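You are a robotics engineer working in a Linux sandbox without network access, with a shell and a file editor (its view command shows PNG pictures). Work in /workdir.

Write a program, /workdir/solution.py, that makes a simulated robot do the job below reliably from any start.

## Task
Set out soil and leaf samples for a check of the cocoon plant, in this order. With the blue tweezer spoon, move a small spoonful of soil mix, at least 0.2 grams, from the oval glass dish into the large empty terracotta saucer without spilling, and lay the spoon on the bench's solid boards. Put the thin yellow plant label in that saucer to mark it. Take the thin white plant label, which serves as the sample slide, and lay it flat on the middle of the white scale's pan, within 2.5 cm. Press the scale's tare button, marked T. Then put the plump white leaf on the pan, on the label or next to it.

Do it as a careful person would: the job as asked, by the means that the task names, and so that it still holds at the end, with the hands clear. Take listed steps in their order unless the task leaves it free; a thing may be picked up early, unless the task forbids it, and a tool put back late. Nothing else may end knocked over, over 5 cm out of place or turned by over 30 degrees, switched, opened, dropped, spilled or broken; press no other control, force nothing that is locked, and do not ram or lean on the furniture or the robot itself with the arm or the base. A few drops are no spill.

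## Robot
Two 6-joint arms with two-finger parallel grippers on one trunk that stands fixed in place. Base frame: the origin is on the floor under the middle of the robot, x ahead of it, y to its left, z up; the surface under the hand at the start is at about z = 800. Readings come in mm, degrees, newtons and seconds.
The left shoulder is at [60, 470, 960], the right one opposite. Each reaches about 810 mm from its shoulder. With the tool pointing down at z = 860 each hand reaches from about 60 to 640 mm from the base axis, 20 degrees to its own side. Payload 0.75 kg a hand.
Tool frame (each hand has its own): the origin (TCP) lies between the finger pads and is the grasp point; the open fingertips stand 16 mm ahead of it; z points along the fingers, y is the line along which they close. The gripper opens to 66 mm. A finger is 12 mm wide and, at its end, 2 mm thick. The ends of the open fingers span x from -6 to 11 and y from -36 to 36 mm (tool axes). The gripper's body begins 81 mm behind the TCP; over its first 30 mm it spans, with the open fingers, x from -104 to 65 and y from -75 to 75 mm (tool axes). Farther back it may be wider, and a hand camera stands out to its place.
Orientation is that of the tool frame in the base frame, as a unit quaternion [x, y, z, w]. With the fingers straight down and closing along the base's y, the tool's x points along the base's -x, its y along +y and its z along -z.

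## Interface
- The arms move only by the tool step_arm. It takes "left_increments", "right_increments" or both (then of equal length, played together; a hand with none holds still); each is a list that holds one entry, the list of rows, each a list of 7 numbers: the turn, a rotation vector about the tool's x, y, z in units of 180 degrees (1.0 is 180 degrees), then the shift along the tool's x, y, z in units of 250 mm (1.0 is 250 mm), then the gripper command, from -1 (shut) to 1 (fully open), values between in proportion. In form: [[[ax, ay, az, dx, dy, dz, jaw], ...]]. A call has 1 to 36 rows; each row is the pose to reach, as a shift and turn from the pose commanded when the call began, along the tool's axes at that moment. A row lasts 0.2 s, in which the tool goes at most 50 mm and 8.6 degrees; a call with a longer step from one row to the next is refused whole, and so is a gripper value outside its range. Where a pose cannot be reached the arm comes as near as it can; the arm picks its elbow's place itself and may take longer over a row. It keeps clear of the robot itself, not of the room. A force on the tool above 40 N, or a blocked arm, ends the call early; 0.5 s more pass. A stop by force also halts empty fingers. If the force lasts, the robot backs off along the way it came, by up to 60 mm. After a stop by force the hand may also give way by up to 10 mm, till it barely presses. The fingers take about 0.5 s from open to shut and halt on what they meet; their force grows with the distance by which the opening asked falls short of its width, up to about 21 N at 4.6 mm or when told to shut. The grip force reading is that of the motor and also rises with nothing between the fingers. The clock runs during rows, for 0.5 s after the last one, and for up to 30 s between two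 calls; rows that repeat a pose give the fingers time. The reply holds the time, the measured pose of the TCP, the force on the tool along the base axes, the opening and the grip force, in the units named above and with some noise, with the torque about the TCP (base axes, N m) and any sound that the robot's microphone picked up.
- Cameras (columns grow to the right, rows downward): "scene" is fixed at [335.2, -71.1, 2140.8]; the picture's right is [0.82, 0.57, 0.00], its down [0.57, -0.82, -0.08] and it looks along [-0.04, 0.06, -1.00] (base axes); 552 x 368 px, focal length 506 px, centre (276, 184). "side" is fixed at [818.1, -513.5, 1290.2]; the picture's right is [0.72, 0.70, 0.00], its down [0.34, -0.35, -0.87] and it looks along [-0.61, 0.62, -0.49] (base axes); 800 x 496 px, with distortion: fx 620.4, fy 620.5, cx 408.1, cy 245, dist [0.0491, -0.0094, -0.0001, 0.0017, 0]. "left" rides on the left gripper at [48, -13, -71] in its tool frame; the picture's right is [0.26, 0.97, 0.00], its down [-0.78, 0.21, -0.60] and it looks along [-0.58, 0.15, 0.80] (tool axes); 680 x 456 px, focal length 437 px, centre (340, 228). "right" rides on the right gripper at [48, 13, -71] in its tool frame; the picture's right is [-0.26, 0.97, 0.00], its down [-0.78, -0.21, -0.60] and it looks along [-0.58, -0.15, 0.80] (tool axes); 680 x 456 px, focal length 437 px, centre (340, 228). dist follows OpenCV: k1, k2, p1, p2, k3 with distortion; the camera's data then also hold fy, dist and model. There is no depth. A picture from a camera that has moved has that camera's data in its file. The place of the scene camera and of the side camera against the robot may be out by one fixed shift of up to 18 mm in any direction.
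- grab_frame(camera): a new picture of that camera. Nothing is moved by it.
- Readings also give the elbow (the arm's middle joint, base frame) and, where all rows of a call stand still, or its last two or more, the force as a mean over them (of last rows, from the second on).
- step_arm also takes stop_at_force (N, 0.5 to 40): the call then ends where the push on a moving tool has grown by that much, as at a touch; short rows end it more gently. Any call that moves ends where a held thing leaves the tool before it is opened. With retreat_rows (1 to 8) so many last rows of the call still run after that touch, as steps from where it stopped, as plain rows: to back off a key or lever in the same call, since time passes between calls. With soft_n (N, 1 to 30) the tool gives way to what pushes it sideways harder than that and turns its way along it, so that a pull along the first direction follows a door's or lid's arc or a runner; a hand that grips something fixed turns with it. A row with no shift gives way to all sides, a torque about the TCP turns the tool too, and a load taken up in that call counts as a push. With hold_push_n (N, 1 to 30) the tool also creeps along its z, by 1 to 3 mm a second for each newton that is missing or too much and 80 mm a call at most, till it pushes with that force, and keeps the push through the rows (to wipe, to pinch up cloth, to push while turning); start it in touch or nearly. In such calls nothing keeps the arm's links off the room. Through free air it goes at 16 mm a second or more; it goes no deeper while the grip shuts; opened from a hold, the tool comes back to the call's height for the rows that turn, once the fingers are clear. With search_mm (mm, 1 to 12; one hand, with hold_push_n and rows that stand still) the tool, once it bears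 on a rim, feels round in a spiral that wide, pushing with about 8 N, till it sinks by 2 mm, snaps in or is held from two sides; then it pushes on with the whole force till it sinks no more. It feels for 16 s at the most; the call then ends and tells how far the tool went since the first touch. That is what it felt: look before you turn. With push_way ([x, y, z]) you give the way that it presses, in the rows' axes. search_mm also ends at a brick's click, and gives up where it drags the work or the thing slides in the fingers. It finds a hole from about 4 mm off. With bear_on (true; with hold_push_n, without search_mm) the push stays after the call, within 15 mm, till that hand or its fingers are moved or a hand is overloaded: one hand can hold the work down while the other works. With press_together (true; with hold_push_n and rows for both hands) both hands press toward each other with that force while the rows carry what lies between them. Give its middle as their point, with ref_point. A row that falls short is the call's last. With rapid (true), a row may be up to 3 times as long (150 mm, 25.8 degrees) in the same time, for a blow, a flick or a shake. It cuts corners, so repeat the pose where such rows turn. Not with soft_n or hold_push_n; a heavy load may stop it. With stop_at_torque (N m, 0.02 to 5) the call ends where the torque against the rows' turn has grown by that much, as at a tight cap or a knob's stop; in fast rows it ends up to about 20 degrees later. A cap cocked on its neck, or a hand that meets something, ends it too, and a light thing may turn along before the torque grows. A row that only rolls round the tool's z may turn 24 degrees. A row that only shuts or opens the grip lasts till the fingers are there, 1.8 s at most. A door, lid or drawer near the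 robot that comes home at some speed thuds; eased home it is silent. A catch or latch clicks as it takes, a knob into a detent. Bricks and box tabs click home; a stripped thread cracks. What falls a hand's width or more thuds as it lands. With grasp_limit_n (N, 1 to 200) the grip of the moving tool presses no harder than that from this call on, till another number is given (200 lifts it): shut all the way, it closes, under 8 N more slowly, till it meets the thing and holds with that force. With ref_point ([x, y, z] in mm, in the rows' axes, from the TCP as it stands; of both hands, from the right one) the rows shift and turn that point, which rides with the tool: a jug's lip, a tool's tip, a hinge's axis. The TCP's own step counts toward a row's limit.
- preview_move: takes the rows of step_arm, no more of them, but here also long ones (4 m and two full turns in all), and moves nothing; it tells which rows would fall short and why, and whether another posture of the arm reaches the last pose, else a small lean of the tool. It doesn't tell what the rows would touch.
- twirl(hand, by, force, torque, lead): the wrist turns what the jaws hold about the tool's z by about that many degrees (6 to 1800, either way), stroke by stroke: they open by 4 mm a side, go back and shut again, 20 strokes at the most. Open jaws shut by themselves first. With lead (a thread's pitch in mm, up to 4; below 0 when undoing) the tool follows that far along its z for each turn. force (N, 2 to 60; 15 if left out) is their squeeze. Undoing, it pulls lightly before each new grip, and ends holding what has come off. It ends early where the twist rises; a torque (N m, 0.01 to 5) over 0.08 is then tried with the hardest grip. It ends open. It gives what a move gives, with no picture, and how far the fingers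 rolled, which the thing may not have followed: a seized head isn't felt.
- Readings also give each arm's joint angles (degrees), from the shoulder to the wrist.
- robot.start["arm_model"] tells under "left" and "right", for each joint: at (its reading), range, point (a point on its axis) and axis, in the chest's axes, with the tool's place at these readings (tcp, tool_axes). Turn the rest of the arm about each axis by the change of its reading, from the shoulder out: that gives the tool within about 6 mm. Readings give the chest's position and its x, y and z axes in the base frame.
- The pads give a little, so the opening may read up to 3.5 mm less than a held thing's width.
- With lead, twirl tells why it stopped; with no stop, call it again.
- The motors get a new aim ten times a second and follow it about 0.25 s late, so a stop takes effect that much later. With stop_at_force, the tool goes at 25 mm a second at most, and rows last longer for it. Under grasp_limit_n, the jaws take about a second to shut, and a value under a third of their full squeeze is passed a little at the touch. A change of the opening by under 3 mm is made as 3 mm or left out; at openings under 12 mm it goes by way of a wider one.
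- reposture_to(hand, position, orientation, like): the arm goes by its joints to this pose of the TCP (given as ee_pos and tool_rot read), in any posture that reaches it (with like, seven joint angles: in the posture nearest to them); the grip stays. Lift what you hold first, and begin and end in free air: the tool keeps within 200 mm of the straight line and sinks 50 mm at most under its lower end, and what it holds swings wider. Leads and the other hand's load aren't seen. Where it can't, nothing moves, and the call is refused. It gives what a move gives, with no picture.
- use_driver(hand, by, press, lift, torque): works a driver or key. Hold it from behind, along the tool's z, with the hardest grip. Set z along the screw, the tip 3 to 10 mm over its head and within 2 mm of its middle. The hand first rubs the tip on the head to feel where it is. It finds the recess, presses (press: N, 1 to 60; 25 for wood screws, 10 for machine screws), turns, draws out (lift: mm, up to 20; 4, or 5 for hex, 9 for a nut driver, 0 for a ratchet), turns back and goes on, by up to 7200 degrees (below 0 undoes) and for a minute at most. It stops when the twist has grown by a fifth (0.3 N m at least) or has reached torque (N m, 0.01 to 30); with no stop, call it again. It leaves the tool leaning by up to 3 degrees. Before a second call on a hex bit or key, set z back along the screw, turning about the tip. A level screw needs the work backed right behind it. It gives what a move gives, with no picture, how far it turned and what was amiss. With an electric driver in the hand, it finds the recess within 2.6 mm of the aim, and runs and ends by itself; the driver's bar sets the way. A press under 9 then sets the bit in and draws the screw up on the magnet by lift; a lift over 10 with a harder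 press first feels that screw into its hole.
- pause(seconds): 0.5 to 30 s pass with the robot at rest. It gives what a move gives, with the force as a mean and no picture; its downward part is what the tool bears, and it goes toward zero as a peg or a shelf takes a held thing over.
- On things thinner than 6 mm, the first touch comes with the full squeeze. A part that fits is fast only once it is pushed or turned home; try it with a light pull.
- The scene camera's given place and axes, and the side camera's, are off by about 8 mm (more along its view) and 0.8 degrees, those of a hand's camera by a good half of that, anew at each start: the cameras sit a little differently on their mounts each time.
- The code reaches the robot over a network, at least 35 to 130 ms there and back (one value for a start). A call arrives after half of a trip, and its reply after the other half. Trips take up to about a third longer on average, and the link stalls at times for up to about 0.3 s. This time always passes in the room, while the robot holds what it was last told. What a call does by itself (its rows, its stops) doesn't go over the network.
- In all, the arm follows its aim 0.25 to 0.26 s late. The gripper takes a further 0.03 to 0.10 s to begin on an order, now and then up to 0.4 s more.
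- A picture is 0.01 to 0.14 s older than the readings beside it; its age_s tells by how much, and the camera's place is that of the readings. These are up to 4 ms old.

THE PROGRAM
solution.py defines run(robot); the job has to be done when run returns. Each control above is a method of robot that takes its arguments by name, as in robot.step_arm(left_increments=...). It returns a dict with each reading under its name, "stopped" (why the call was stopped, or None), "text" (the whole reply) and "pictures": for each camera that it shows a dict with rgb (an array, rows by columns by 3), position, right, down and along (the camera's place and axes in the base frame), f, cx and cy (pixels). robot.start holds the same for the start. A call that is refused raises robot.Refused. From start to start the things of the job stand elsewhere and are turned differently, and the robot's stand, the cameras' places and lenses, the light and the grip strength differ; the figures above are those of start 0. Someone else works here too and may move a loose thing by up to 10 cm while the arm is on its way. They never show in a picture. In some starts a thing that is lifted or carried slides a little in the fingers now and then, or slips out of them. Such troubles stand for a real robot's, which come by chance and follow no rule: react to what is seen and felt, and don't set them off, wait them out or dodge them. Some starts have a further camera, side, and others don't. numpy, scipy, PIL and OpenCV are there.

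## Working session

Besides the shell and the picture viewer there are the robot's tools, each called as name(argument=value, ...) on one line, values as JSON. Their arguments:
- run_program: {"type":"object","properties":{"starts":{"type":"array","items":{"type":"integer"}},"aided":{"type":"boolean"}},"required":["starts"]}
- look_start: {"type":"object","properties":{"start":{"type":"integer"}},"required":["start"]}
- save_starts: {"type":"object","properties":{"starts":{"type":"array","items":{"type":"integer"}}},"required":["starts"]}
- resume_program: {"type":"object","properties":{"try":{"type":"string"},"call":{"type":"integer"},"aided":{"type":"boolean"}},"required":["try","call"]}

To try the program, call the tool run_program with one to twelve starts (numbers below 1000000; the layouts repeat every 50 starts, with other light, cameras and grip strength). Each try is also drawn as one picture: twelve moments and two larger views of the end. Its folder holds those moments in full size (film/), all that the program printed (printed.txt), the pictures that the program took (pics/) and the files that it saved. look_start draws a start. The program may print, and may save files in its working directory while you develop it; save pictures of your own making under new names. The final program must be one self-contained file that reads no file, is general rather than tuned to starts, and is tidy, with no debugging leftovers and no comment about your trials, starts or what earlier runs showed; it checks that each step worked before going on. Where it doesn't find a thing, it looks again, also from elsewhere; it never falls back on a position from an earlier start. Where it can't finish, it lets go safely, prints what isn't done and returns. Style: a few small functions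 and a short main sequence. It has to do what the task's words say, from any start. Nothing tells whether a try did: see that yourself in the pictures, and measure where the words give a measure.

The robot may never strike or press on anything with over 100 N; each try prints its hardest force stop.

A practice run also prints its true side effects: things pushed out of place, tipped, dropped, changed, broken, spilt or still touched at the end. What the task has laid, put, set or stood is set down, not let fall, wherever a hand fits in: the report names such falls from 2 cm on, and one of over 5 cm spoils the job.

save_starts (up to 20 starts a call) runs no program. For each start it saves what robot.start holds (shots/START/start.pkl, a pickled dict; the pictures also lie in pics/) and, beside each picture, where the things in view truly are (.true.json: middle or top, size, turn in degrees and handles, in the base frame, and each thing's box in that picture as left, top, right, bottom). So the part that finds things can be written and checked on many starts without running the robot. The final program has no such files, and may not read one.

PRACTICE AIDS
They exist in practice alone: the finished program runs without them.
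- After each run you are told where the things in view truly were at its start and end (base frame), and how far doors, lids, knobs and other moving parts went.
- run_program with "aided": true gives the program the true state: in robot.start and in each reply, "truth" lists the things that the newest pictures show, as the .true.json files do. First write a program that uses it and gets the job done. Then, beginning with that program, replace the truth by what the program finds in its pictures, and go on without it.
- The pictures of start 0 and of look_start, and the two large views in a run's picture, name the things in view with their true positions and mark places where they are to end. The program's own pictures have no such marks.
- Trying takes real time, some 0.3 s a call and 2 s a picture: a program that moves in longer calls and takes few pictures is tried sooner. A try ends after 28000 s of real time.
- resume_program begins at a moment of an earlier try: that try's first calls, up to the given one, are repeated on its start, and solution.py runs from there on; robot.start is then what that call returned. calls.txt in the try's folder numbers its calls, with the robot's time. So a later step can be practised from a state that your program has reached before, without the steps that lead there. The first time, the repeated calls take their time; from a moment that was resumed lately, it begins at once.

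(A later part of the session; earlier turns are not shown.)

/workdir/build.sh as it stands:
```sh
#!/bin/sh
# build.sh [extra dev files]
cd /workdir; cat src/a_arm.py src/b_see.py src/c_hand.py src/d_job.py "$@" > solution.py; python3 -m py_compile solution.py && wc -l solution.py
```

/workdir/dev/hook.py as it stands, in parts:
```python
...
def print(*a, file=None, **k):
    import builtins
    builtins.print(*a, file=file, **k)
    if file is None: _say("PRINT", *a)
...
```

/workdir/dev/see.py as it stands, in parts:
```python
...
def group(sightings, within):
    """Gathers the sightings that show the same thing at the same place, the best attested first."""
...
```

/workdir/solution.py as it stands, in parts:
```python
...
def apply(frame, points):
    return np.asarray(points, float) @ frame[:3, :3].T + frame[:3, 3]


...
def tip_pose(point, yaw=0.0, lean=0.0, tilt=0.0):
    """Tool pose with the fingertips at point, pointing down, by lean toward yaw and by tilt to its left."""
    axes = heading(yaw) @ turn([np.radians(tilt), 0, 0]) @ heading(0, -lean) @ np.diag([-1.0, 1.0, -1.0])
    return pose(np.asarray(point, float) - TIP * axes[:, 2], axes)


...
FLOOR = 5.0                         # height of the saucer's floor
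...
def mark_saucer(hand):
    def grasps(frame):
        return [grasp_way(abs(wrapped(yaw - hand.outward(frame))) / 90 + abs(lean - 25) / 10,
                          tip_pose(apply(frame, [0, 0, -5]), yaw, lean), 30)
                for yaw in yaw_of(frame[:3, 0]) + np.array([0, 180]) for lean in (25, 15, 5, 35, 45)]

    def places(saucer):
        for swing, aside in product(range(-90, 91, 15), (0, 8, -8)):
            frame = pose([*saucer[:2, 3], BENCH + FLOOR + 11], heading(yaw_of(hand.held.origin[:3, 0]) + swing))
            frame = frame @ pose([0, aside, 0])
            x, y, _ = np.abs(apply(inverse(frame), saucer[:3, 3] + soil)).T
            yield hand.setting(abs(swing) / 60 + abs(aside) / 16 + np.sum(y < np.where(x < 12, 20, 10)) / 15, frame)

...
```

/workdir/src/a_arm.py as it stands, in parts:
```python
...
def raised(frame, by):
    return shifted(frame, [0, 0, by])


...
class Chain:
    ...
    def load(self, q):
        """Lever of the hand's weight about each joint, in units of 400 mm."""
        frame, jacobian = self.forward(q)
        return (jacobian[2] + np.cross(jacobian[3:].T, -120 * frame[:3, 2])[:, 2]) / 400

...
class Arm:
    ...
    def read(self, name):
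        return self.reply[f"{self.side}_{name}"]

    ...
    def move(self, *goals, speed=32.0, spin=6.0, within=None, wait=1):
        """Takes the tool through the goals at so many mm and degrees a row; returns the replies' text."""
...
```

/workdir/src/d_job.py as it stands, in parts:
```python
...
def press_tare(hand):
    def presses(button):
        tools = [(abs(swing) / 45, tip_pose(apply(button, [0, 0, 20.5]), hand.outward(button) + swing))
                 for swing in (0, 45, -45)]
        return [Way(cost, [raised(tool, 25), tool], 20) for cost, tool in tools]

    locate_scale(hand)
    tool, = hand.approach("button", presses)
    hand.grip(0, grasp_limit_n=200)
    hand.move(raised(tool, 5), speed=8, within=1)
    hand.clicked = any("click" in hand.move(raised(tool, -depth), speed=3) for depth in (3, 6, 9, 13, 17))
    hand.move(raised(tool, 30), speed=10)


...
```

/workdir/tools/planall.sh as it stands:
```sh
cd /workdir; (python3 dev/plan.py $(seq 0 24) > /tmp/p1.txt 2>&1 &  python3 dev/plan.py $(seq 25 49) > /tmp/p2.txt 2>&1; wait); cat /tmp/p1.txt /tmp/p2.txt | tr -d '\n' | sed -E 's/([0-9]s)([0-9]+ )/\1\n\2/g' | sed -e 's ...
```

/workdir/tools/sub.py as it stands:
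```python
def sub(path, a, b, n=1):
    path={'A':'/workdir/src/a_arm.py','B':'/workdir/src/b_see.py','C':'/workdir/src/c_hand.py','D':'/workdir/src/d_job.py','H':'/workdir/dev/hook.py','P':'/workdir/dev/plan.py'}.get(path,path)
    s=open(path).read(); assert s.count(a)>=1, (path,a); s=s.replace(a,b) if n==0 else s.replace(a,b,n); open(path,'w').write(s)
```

View /workdir/view/tare.png

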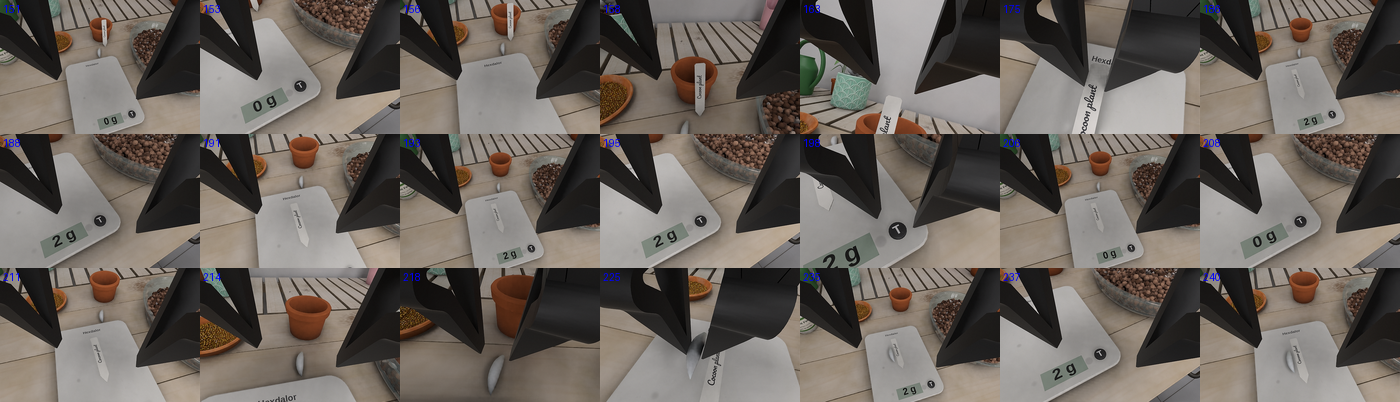

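```bash
cd /workdir && python3 - <<'E'
exec(open('tools/sub.py').read())
sub('D','''    hand.clicked = any("click" in hand.move(raised(tool, -depth), speed=3) for depth in (3, 6, 9, 13, 17))
''','''    for depth in (3, 6, 9, 13, 17):
        if "click" in hand.move(raised(tool, -depth), speed=3):
            hand.clicked = True
            hand.move(raised(tool, -depth - 3), speed=3)     # the button clicks before it is all the way down
            break
''')
E
./build.sh dev/hook.py
```

```text
1344 solution.py
```

run_program(starts=[8430,8225,8071,5417], aided=true)

```text
start 8430: the program ran to its end; ended at 429 s after 225 calls; force stops 0; side effects: none; picture: runs/042_start8430/film.png
truly, at the start (base frame, mm): tweezer spoon middle [286.0, -155.0, 805.0], turned 54.0 degrees; oval glass dish middle [410.0, 45.0, 826.0], turned 0.0 degrees; pot saucer middle [430.0, -160.0, 810.0], turned -90.0 degrees; potting bench top [460.0, 0.0, 800.0], turned -90.0 degrees; plant label middle [570.0, -130.0, 861.0], turned 0.0 degrees; plant label middle [576.0, 220.0, 848.0], turned 0.0 degrees; kitchen scale pan top [408.0, 290.0, 818.0], turned -90.0 degrees; kitchen scale tare button middle [304.0, 235.0, 819.0], slid to -0.0 (shut 0.0, open 2.0); cocoon plant leaf middle [449.0, 396.0, 805.0], turned 165.0 degrees; sprung prong of the tweezer spoon middle [264.0, -173.0, 805.0], turned to -0.0 degrees (shut 0.0, open 15.0); little terracotta pot middle [570.0, -130.0, 830.0], turned -90.0 degrees; tool drawer middle [416.0, 0.0, 705.0], slid to 0.0 (shut 0.0, open 320.0); shrivelled leaf middle [543.0, -232.0, 803.0], turned -55.0 degrees; kitchen scale middle [390.0, 290.0, 809.0], turned -90.0 degrees; cream glazed pot middle [575.0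, -385.0, 858.0], turned -90.0 degrees; little terracotta pot middle [620.0, 220.0, 830.0], turned -90.0 degrees
truly, at the end (base frame, mm): tweezer spoon middle [292.0, -154.0, 805.0], turned 99.0 degrees; oval glass dish middle [410.0, 45.0, 826.0], turned 0.0 degrees; pot saucer middle [430.0, -160.0, 810.0], turned -90.0 degrees; potting bench top [460.0, 0.0, 800.0], turned -90.0 degrees; plant label middle [434.0, -168.0, 805.0], turned 30.0 degrees; plant label middle [409.0, 290.0, 818.0], turned 0.0 degrees; kitchen scale pan top [408.0, 290.0, 818.0], turned -90.0 degrees; kitchen scale tare button middle [304.0, 235.0, 819.0], slid to -0.0 (shut 0.0, open 2.0); cocoon plant leaf middle [405.0, 313.0, 823.0], turned 149.0 degrees; kitchen scale middle [390.0, 290.0, 809.0], turned -90.0 degrees; sprung prong of the tweezer spoon middle [290.0, -182.0, 805.0], turned to -0.0 degrees (shut 0.0, open 15.0); cream glazed pot middle [575.0, -385.0, 858.0], turned -90.0 degrees; lid middle [600.0, 555.0, 894.0], turned -90.0 degrees; shrivelled leaf middle [543.0, -232.0, 803.0], turned -55.0 degrees; pebble cup middle [575.0, -545.0, 838.0], turned -90.0 degrees; fertiliser jar middle [600.0, 555.0, 849.0], turned -90.0 degrees
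truly, parts that move: kitchen scale tare button slides from 0 (shut) to 2 (open) mm: -0 at the start, -0 to 2 on the way, -0 at the end; sprung prong of the tweezer spoon turns from 0 (shut) to 15 (open) degrees: -0 at the start, -0 to -0 on the way, -0 at the end; tool drawer slides from 0 (shut) to 320 (open) mm: 0 at the start, 0 to 0 on the way, 0 at the end; cloth drawer slides from 0 (shut) to 320 (open) mm: 0 at the start, 0 to 0 on the way, 0 at the end
All done.

start 8225: the program ran to its end; ended at 388 s after 194 calls; force stops 0; side effects: plant label was let fall 3 cm into its place; picture: runs/042_start8225/film.png
truly, at the start (base frame, mm): tweezer spoon middle [374.0, -222.0, 805.0], turned 86.0 degrees; oval glass dish middle [499.0, 52.0, 826.0], turned 180.0 degrees; pot saucer middle [480.0, -160.0, 810.0], turned -90.0 degrees; potting bench top [510.0, 0.0, 800.0], turned -90.0 degrees; plant label middle [620.0, -130.0, 861.0], turned 0.0 degrees; plant label middle [626.0, 220.0, 848.0], turned 0.0 degrees; kitchen scale pan top [458.0, 290.0, 818.0], turned -90.0 degrees; kitchen scale tare button middle [354.0, 235.0, 819.0], slid to -0.0 (shut 0.0, open 2.0); cocoon plant leaf middle [587.0, 287.0, 805.0], turned 133.0 degrees; kitchen scale middle [440.0, 290.0, 809.0], turned -90.0 degrees; sprung prong of the tweezer spoon middle [365.0, -249.0, 805.0], turned to -0.0 degrees (shut 0.0, open 15.0); little terracotta pot middle [620.0, -130.0, 830.0], turned -90.0 degrees; little terracotta pot middle [670.0, 220.0, 830.0], turned -90.0 degrees
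truly, at the end (base frame, mm): tweezer spoon middle [377.0, -223.0, 805.0], turned 99.0 degrees; oval glass dish middle [499.0, 52.0, 826.0], turned 180.0 degrees; pot saucer middle [480.0, -160.0, 810.0], turned -90.0 degrees; potting bench top [510.0, 0.0, 800.0], turned -90.0 degrees; plant label middle [476.0, -159.0, 805.0], turned -8.0 degrees; plant label middle [459.0, 290.0, 818.0], turned 1.0 degrees; kitchen scale pan top [458.0, 290.0, 818.0], turned -90.0 degrees; kitchen scale tare button middle [354.0, 235.0, 819.0], slid to -0.0 (shut 0.0, open 2.0); cocoon plant leaf middle [453.0, 310.0, 823.0], turned -179.0 degrees; sprung prong of the tweezer spoon middle [375.0, -251.0, 805.0], turned to -0.0 degrees (shut 0.0, open 15.0); kitchen scale middle [440.0, 290.0, 809.0], turned -90.0 degrees; cream glazed pot middle [625.0, -385.0, 858.0], turned -90.0 degrees; shrivelled leaf middle [593.0, -232.0, 803.0], turned -55.0 degrees; lid middle [650.0, 555.0, 894.0], turned -90.0 degrees; cloth drawer middle [467.0, -533.0, 705.0], slid to 0.0 (shut 0.0, open 320.0); pebble cup middle [625.0, -545.0, 838.0], turned -90.0 degrees
truly, parts that move: kitchen scale tare button slides from 0 (shut) to 2 (open) mm: -0 at the start, -0 to 2 on the way, -0 at the end; sprung prong of the tweezer spoon turns from 0 (shut) to 15 (open) degrees: -0 at the start, -0 to -0 on the way, -0 at the end; tool drawer slides from 0 (shut) to 320 (open) mm: 0 at the start, 0 to 0 on the way, 0 at the end; cloth drawer slides from 0 (shut) to 320 (open) mm: 0 at the start, 0 to 0 on the way, 0 at the end
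Trouble: the right arm was stopped: stopped in row 15 (right hand): the held thing left the tool; the commanded pose is now the measured one
All done.

start 8071: the program ran to its end; ended at 382 s after 204 calls; force stops 0; side effects: none; picture: runs/042_start8071/film.png
truly, at the start (base frame, mm): tweezer spoon middle [361.0, -220.0, 805.0], turned 70.0 degrees; oval glass dish middle [495.0, 0.0, 826.0], turned 1.0 degrees; pot saucer middle [480.0, -210.0, 810.0], turned -90.0 degrees; potting bench top [510.0, -50.0, 800.0], turned -90.0 degrees; plant label middle [620.0, -180.0, 861.0], turned 0.0 degrees; plant label middle [626.0, 170.0, 848.0], turned 0.0 degrees; kitchen scale pan top [458.0, 240.0, 818.0], turned -90.0 degrees; kitchen scale tare button middle [354.0, 185.0, 819.0], slid to -0.0 (shut 0.0, open 2.0); cocoon plant leaf middle [585.0, 202.0, 805.0], turned 166.0 degrees; sprung prong of the tweezer spoon middle [345.0, -244.0, 805.0], turned to -0.0 degrees (shut 0.0, open 15.0); kitchen scale middle [440.0, 240.0, 809.0], turned -90.0 degrees; little terracotta pot middle [620.0, -180.0, 830.0], turned -90.0 degrees; shrivelled leaf middle [593.0, -282.0, 803.0], turned -55.0 degrees; little terracotta pot middle [670.0, 170.0, 830.0], turned -90.0 degrees; fertiliser saucer middle [675.0, 340.0, 809.0], turned -90.0 degrees; lid middle [650.0, 505.0, 894.0], turned -90.0 degrees
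truly, at the end (base frame, mm): tweezer spoon middle [365.0, -219.0, 805.0], turned 98.0 degrees; oval glass dish middle [495.0, 0.0, 826.0], turned 1.0 degrees; pot saucer middle [480.0, -210.0, 810.0], turned -90.0 degrees; potting bench top [510.0, -50.0, 800.0], turned -90.0 degrees; plant label middle [479.0, -219.0, 805.0], turned -16.0 degrees; plant label middle [458.0, 239.0, 818.0], turned 2.0 degrees; kitchen scale pan top [458.0, 240.0, 818.0], turned -90.0 degrees; kitchen scale tare button middle [354.0, 185.0, 819.0], slid to -0.0 (shut 0.0, open 2.0); cocoon plant leaf middle [454.0, 261.0, 823.0], turned -179.0 degrees; sprung prong of the tweezer spoon middle [362.0, -248.0, 805.0], turned to -0.0 degrees (shut 0.0, open 15.0); kitchen scale middle [440.0, 240.0, 809.0], turned -90.0 degrees; cream glazed pot middle [625.0, -435.0, 858.0], turned -90.0 degrees; lid middle [650.0, 505.0, 894.0], turned -90.0 degrees; shrivelled leaf middle [593.0, -282.0, 803.0], turned -55.0 degrees; fertiliser jar middle [650.0, 505.0, 849.0], turned -90.0 degrees
truly, parts that move: kitchen scale tare button slides from 0 (shut) to 2 (open) mm: -0 at the start, -0 to 2 on the way, -0 at the end; sprung prong of the tweezer spoon turns from 0 (shut) to 15 (open) degrees: -0 at the start, -0 to -0 on the way, -0 at the end; tool drawer slides from 0 (shut) to 320 (open) mm: 0 at the start, 0 to 0 on the way, 0 at the end; dial turns from 0 (shut) to 355 (open) degrees: 0 at the start, 0 to 0 on the way, 0 at the end; label drawer slides from 0 (shut) to 320 (open) mm: 0 at the start, 0 to 0 on the way, 0 at the end
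All done.

start 5417: the program ran to its end; ended at 421 s after 222 calls; force stops 0; side effects: none; picture: runs/042_start5417/film.png
truly, at the start (base frame, mm): tweezer spoon middle [335.0, -304.0, 805.0], turned 88.0 degrees; oval glass dish middle [460.0, -5.0, 826.0], turned 0.0 degrees; pot saucer middle [480.0, -210.0, 810.0], turned -90.0 degrees; potting bench top [510.0, -50.0, 800.0], turned -90.0 degrees; plant label middle [620.0, -180.0, 861.0], turned 0.0 degrees; plant label middle [626.0, 170.0, 848.0], turned 0.0 degrees; kitchen scale pan top [458.0, 240.0, 818.0], turned -90.0 degrees; kitchen scale tare button middle [354.0, 185.0, 819.0], slid to -0.0 (shut 0.0, open 2.0); cocoon plant leaf middle [685.0, 250.0, 805.0], turned 6.0 degrees; sprung prong of the tweezer spoon middle [327.0, -332.0, 805.0], turned to -0.0 degrees (shut 0.0, open 15.0); little terracotta pot middle [620.0, -180.0, 830.0], turned -90.0 degrees; kitchen scale middle [440.0, 240.0, 809.0], turned -90.0 degrees; shrivelled leaf middle [593.0, -282.0, 803.0], turned -55.0 degrees
truly, at the end (base frame, mm): tweezer spoon middle [338.0, -303.0, 805.0], turned 99.0 degrees; oval glass dish middle [460.0, -5.0, 826.0], turned 0.0 degrees; pot saucer middle [480.0, -210.0, 810.0], turned -90.0 degrees; potting bench top [510.0, -50.0, 800.0], turned -90.0 degrees; plant label middle [475.0, -218.0, 805.0], turned -16.0 degrees; plant label middle [458.0, 237.0, 818.0], turned 3.0 degrees; kitchen scale pan top [458.0, 240.0, 818.0], turned -90.0 degrees; kitchen scale tare button middle [354.0, 185.0, 819.0], slid to -0.0 (shut 0.0, open 2.0); cocoon plant leaf middle [457.0, 220.0, 823.0], turned 30.0 degrees; sprung prong of the tweezer spoon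 middle [336.0, -331.0, 805.0], turned to -0.0 degrees (shut 0.0, open 15.0); kitchen scale middle [440.0, 240.0, 809.0], turned -90.0 degrees; cream glazed pot middle [625.0, -435.0, 858.0], turned -90.0 degrees; lid middle [650.0, 505.0, 894.0], turned -90.0 degrees; shrivelled leaf middle [593.0, -282.0, 803.0], turned -55.0 degrees; fertiliser jar middle [650.0, 505.0, 849.0], turned -90.0 degrees
truly, parts that move: kitchen scale tare button slides from 0 (shut) to 2 (open) mm: -0 at the start, -0 to 2 on the way, -0 at the end; sprung prong of the tweezer spoon turns from 0 (shut) to 15 (open) degrees: -0 at the start, -0 to -0 on the way, -0 at the end; label drawer slides from 0 (shut) to 320 (open) mm: 0 at the start, 0 to 0 on the way, 0 at the end; tool drawer slides from 0 (shut) to 320 (open) mm: 0 at the start, 0 to 0 on the way, 0 at the end; dial turns from 0 (shut) to 355 (open) degrees: 0 at the start, 0 to 0 on the way, 0 at the end
All done.
```

```bash
cd /workdir && python3 tools/sum.py 042; sed -n '/saucer_marked False/,/saucer_marked True/p' runs/042_start8225/dev.txt | cut -c1-190; python3 - <<'E'
import pickle,glob,re,numpy as np
for d in sorted(glob.glob('/workdir/runs/042_*')):
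    n=[int(re.match(r'\[(\d+)',l).group(1)) for l in open(d+'/dev.txt') if 'heard: click' in l][0]
    st,L,G=pickle.load(open(d+'/log.pkl','rb'))
    print(d[-4:],[(g[5]-n,round(g[6][2],1)) for g in G if n-3<=g[5]<=n+2])
E
grep -l "held thing left" runs/0[23]*/dev.txt runs/04*/printed.txt 2>/dev/null | tr '\n' ' '
```

```text
5417 (421s) Sr; g0; g784; g814; Sl; 139:off[-0.3 -2.   3.8]; 140:~ white label [626, 170, 848] -> [625, 167, 848] 5 74; m158 [13 -2 ]; m157 [13 -2 ]; m572 [ 5 -15 ]
8071 (382s) Sr; g0; 40:~ tweezer spoon [361, -220, 805] -> [364, -221, 806] 70 0; g492; g408; Sl; m173 [11 -1 ]; m174 [12 -1 ]; m739 [ 0 14 ]
8225 (388s) Sr; g0; g514; g477; 80:~ yellow label [620, -130, 861] -> [620, -126, 861] 1 0; 82:STOP stopped in row 15 (right hand): the held thing left the tool; the commanded pose is now the measured one; 82:PRINT Trouble: the right arm was stopped: stopped in row 15 (right hand): the held thing left the tool; the co; Sl; m157 [13 1 ]; m159 [13 1 ]; m680 [ 1 14 ]
8430 (429s) Sr; g0; g836; g827; Sl; m160 [15 -1 ]; m158 [14 -1 ]; m649 [ 7 16 ]
[65 155s] == saucer_marked False
[67 157s] locate saucer (482.7 -158.7 800.0 | 67 -0) m0.99 true [480.0, -160.0, 810.0] y-90.0 t0
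[67 157s]   granules 477
[69 160s] locate yellow label (626.1 -128.5 861.0 | -0 -0) m0.96 true [620.0, -130.0, 861.0] y0.0 t0
[69 160s]   way cost 2.1 room 34 z axis [ 0.57 -0.   -0.82]
[73 166s]   track yellow label (626.3 -129.4 861.0 | 0 -0) m0.96 d1.0 true [620.0, -130.0, 861.0] y0.0 t0
[79 174s]   closed in, off by [-1.   2.6  1.1] force [-23.2, -17.3, -0.2]
[80 176s]     ~ yellow label [620.0, -130.0, 861.0] -> [620.0, -126.0, 861.0] 1.0 0
[80 176s]   grip 0 -> 15.7 tip [ 625.5 -125.2  858.6]
[81 178s]   way cost 2.1 room 17 z axis [ 0.56 -0.14 -0.82]
[82 182s] STOP stopped in row 15 (right hand): the held thing left the tool; the commanded pose is now the measured one
[82 182s] PRINT Trouble: the right arm was stopped: stopped in row 15 (right hand): the held thing left the tool; the commanded pose is now the measured one
[83 184s]   grip 0 -> 0.0 tip [ 481.1 -160.4  846.6]
[84 185s]   grip 26 -> 25.9 tip [ 481.4 -159.5  847. ]
[86 188s] == recover
[88 192s] locate saucer (482.8 -158.9 800.0 | 58 -0) m0.99 true [480.0, -160.0, 810.0] y-90.0 t0
[88 192s] == saucer_marked True
5417 [(-3, -1.5), (-2, 5.8), (-1, 8.2), (0, 9.9), (1, 20.9), (2, -8.5)]
8071 [(-3, 5.5), (-2, 5.8), (-1, 0.4), (0, 9.0), (1, 14.0), (2, -8.4)]
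8225 [(-2, 0.1), (-1, 5.9), (0, 7.7), (1, 16.2), (2, -9.7)]
8430 [(-3, -4.7), (-2, 7.0), (-1, 6.3), (0, 9.2), (1, 17.7), (2, -10.8)]
runs/030_start419/dev.txt runs/040_start7414/printed.txt runs/042_start8225/printed.txt 
```

```bash
cd /workdir && cat > /tmp/g.py <<'E'
import glob,re,numpy as np
R={'yellow label':[], 'white label':[], 'leaf':[]}
for d in sorted(glob.glob('/workdir/runs/0[34]*/dev.txt')):
    L=open(d).read().split('\n'); name=None; tip=None
    for x in L:
        m=re.search(r'track (yellow label|white label|leaf) \(([-\d. ]+)\|',x)
        if m: name=m.group(1); c=np.array(m.group(2).split(),float)
        m=re.search(r'grip 0 -> ([\d.]+) tip \[(.*?)\]',x)
        if m and name and float(m.group(1))>5: tip=np.array(m.group(2).split(),float)
        m=re.search(r'held (yellow label|white label|leaf) \[(.*?)\] yaw/tilt (\S+) (\S+)',x)
        if m and tip is not None and m.group(1)==name:
            R[name].append((*(tip-c),*np.array(m.group(2).split(),float),float(m.group(4)),c[0],int(d.split('start')[1].split('/')[0]))); tip=None
np.set_printoptions(precision=1,suppress=True,linewidth=200)
for k,v in R.items():
    v=np.array(v); print(k,len(v),'tip-centre xyz, held offset xyz, tilt'); print(np.percentile(v[:,:7],[0,10,50,90,100],axis=0))
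v=np.array(R['yellow label']); print(v[np.argsort(-v[:,2])[:8]])
E
python3 /tmp/g.py; grep -B6 -A3 "STOP" runs/030_start419/dev.txt | cut -c1-150
```

```text
yellow label 73 tip-centre xyz, held offset xyz, tilt
[[-2.8 -3.3 -8.4 -8.5 -5.7 -5.1  0. ]
 [-1.6 -1.4 -6.  -6.1 -2.7 -1.6  0. ]
 [-0.3  0.4 -3.9 -3.1  0.  -0.6  0. ]
 [ 1.   1.7 -1.1  3.1  2.4  0.5  1. ]
 [ 2.   2.9  1.5  9.4  5.3  1.5  1. ]]
white label 70 tip-centre xyz, held offset xyz, tilt
[[  9.8  -4.3  33.4 -12.1  -3.7 -10.2   5. ]
 [ 10.8  -2.2  34.7  -6.7  -2.8  -5.9   7. ]
 [ 12.7  -0.5  36.3  -0.8  -0.3  -3.3   8. ]
 [ 14.    0.8  37.8   7.6   3.2  -1.4  11. ]
 [ 14.8   1.3  40.8  14.    6.2   3.5  14. ]]
leaf 68 tip-centre xyz, held offset xyz, tilt
[[ -2.7  -1.9  -3.8 -13.1 -12.8  -1.9   0. ]
 [ -1.3  -1.   -2.9  -6.   -3.5  -0.5  27.4]
 [  0.3  -0.1  -1.4   3.   -0.7   0.4  30. ]
 [  1.8   0.9   1.8   9.5   2.7   0.9  38. ]
 [  3.1   3.6   3.7  12.3   6.6   1.9  67. ]]
[[  -0.3    1.6    1.5   -4.5   -0.3   -1.     0.   573.8 3526. ]
 [   0.4    1.3    0.1   -4.4    0.3    0.3    0.   574.2  838. ]
 [   1.3    1.1   -0.2    1.1   -0.6   -0.5    0.   569.3 2001. ]
 [   0.     1.    -0.4   -3.6   -1.3    0.4    0.   573.3 3111. ]
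 [  -0.1    2.9   -0.5   -5.4    1.8   -0.4    1.   575.6 2380. ]
 [   1.     0.4   -0.6   -2.3   -0.1   -1.8    0.   572.6   20. ]
 [   1.     2.8   -0.6    1.4    2.8   -0.     1.   569.4  264. ]
 [   1.4   -0.3   -1.    -1.1   -1.    -0.9    0.   572.3  678. ]]
[184 359s] locate leaf (569.5 372.4 805.0 | 87 -0) m0.89 true [563.0, 370.0, 805.0] y-93.0 t30
[184 359s]   way cost 0.9 room 14 z axis [-0.01 -0.17 -0.98]
[187 366s]   track leaf (568.8 371.5 805.0 | 85 -0) m0.85 d1.1 true [563.0, 370.0, 805.0] y-93.0 t30
[189 370s]   closed in, off by [-0.3 -0.3  1.7] force [3.5, -0.5, 5.7]
[190 372s]   grip 0 -> 10.3 tip [567.3 371.3 803.8]
[191 374s]   way cost 0.5 room 53 z axis [ 0.17  0.04 -0.98]
[193 382s] STOP stopped in row 24 (left hand): the held thing left the tool; the commanded pose is now the measured one
[193 382s] PRINT add_leaf: the left arm was stopped: stopped in row 24 (left hand): the held thing left the tool; the commanded pose is now the measur
[194 384s]   grip 26 -> 25.8 tip [466.3 264.5 939.1]
[195 384s] == recover None
```

```bash
cd /workdir && python3 - <<'E'
exec(open('tools/sub.py').read())
sub('D','tip_pose(apply(frame, [0, 0, -5]), yaw, lean), 30)','tip_pose(apply(frame, [0, 0, -7]), yaw, lean), 30)')
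sub('D','BENCH + FLOOR + 11]','BENCH + FLOOR + 13]')
E
./build.sh && awk 'length>120' solution.py | wc -l && md5sum solution.py && cp solution.py old/solution_043.py && cp -r src old/src_043 && diff old/solution_040.py solution.py; sh tools/planall.sh; wc -l /tmp/p.txt; grep -ci "trouble\|Not done\|Error" /tmp/p.txt; head -3 /tmp/p.txt
```

```text
1252 solution.py
0
0ede63666bd1f762ed49b9185592e54d  solution.py
1092c1092
<                           tip_pose(apply(frame, [0, 0, -5]), yaw, lean), 30)
---
>                           tip_pose(apply(frame, [0, 0, -7]), yaw, lean), 30)
1097c1097
<             frame = pose([*saucer[:2, 3], BENCH + FLOOR + 11], heading(yaw_of(hand.held.origin[:3, 0]) + swing))
---
>             frame = pose([*saucer[:2, 3], BENCH + FLOOR + 13], heading(yaw_of(hand.held.origin[:3, 0]) + swing))
1166c1166,1170
<     hand.clicked = any("click" in hand.move(raised(tool, -depth), speed=3) for depth in (3, 6, 9, 13, 17))
---
>     for depth in (3, 6, 9, 13, 17):
>         if "click" in hand.move(raised(tool, -depth), speed=3):
>             hand.clicked = True
>             hand.move(raised(tool, -depth - 3), speed=3)     # the button clicks before it is all the way down
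>             break
50 /tmp/p.txt
0
0  cream 62 q5 21 q3 55 soil -11 away 94 saucer -11 slide 1 tare -4 leaf 1 | ways 0.0 1.1 [s 60/126/126] 1.1 [s 89/70/70] 0.0 [s 77/38/38] 0.4 0.8 [y 127/50/50] 0.0 0.0 [w 99/58/58] 0.0 1.4 0.3 [l 45/
1  cream 30 q5 24 q3 58 soil -11 away 94 saucer -11 slide 1 tare -4 leaf 1 | ways 0.0 0.2 [s 37/126/126] 0.2 [s 89/70/70] 0.0 [s 77/38/38] 0.3 0.2 [y 142/142/50] 0.0 0.0 [w 99/58/58] 0.0 0.9 0.4 [l 45
2  cream 44 q5 21 q3 55 soil -11 away 85 saucer -11 slide 1 tare -4 leaf 1 | ways 0.0 1.1 [s 45/126/126] 1.0 [s 89/70/70] 0.0 [s 77/38/38] 0.4 0.0 [y 127/50/50] 0.0 0.0 [w 99/58/58] 0.0 0.1 0.3 [l 45/
```

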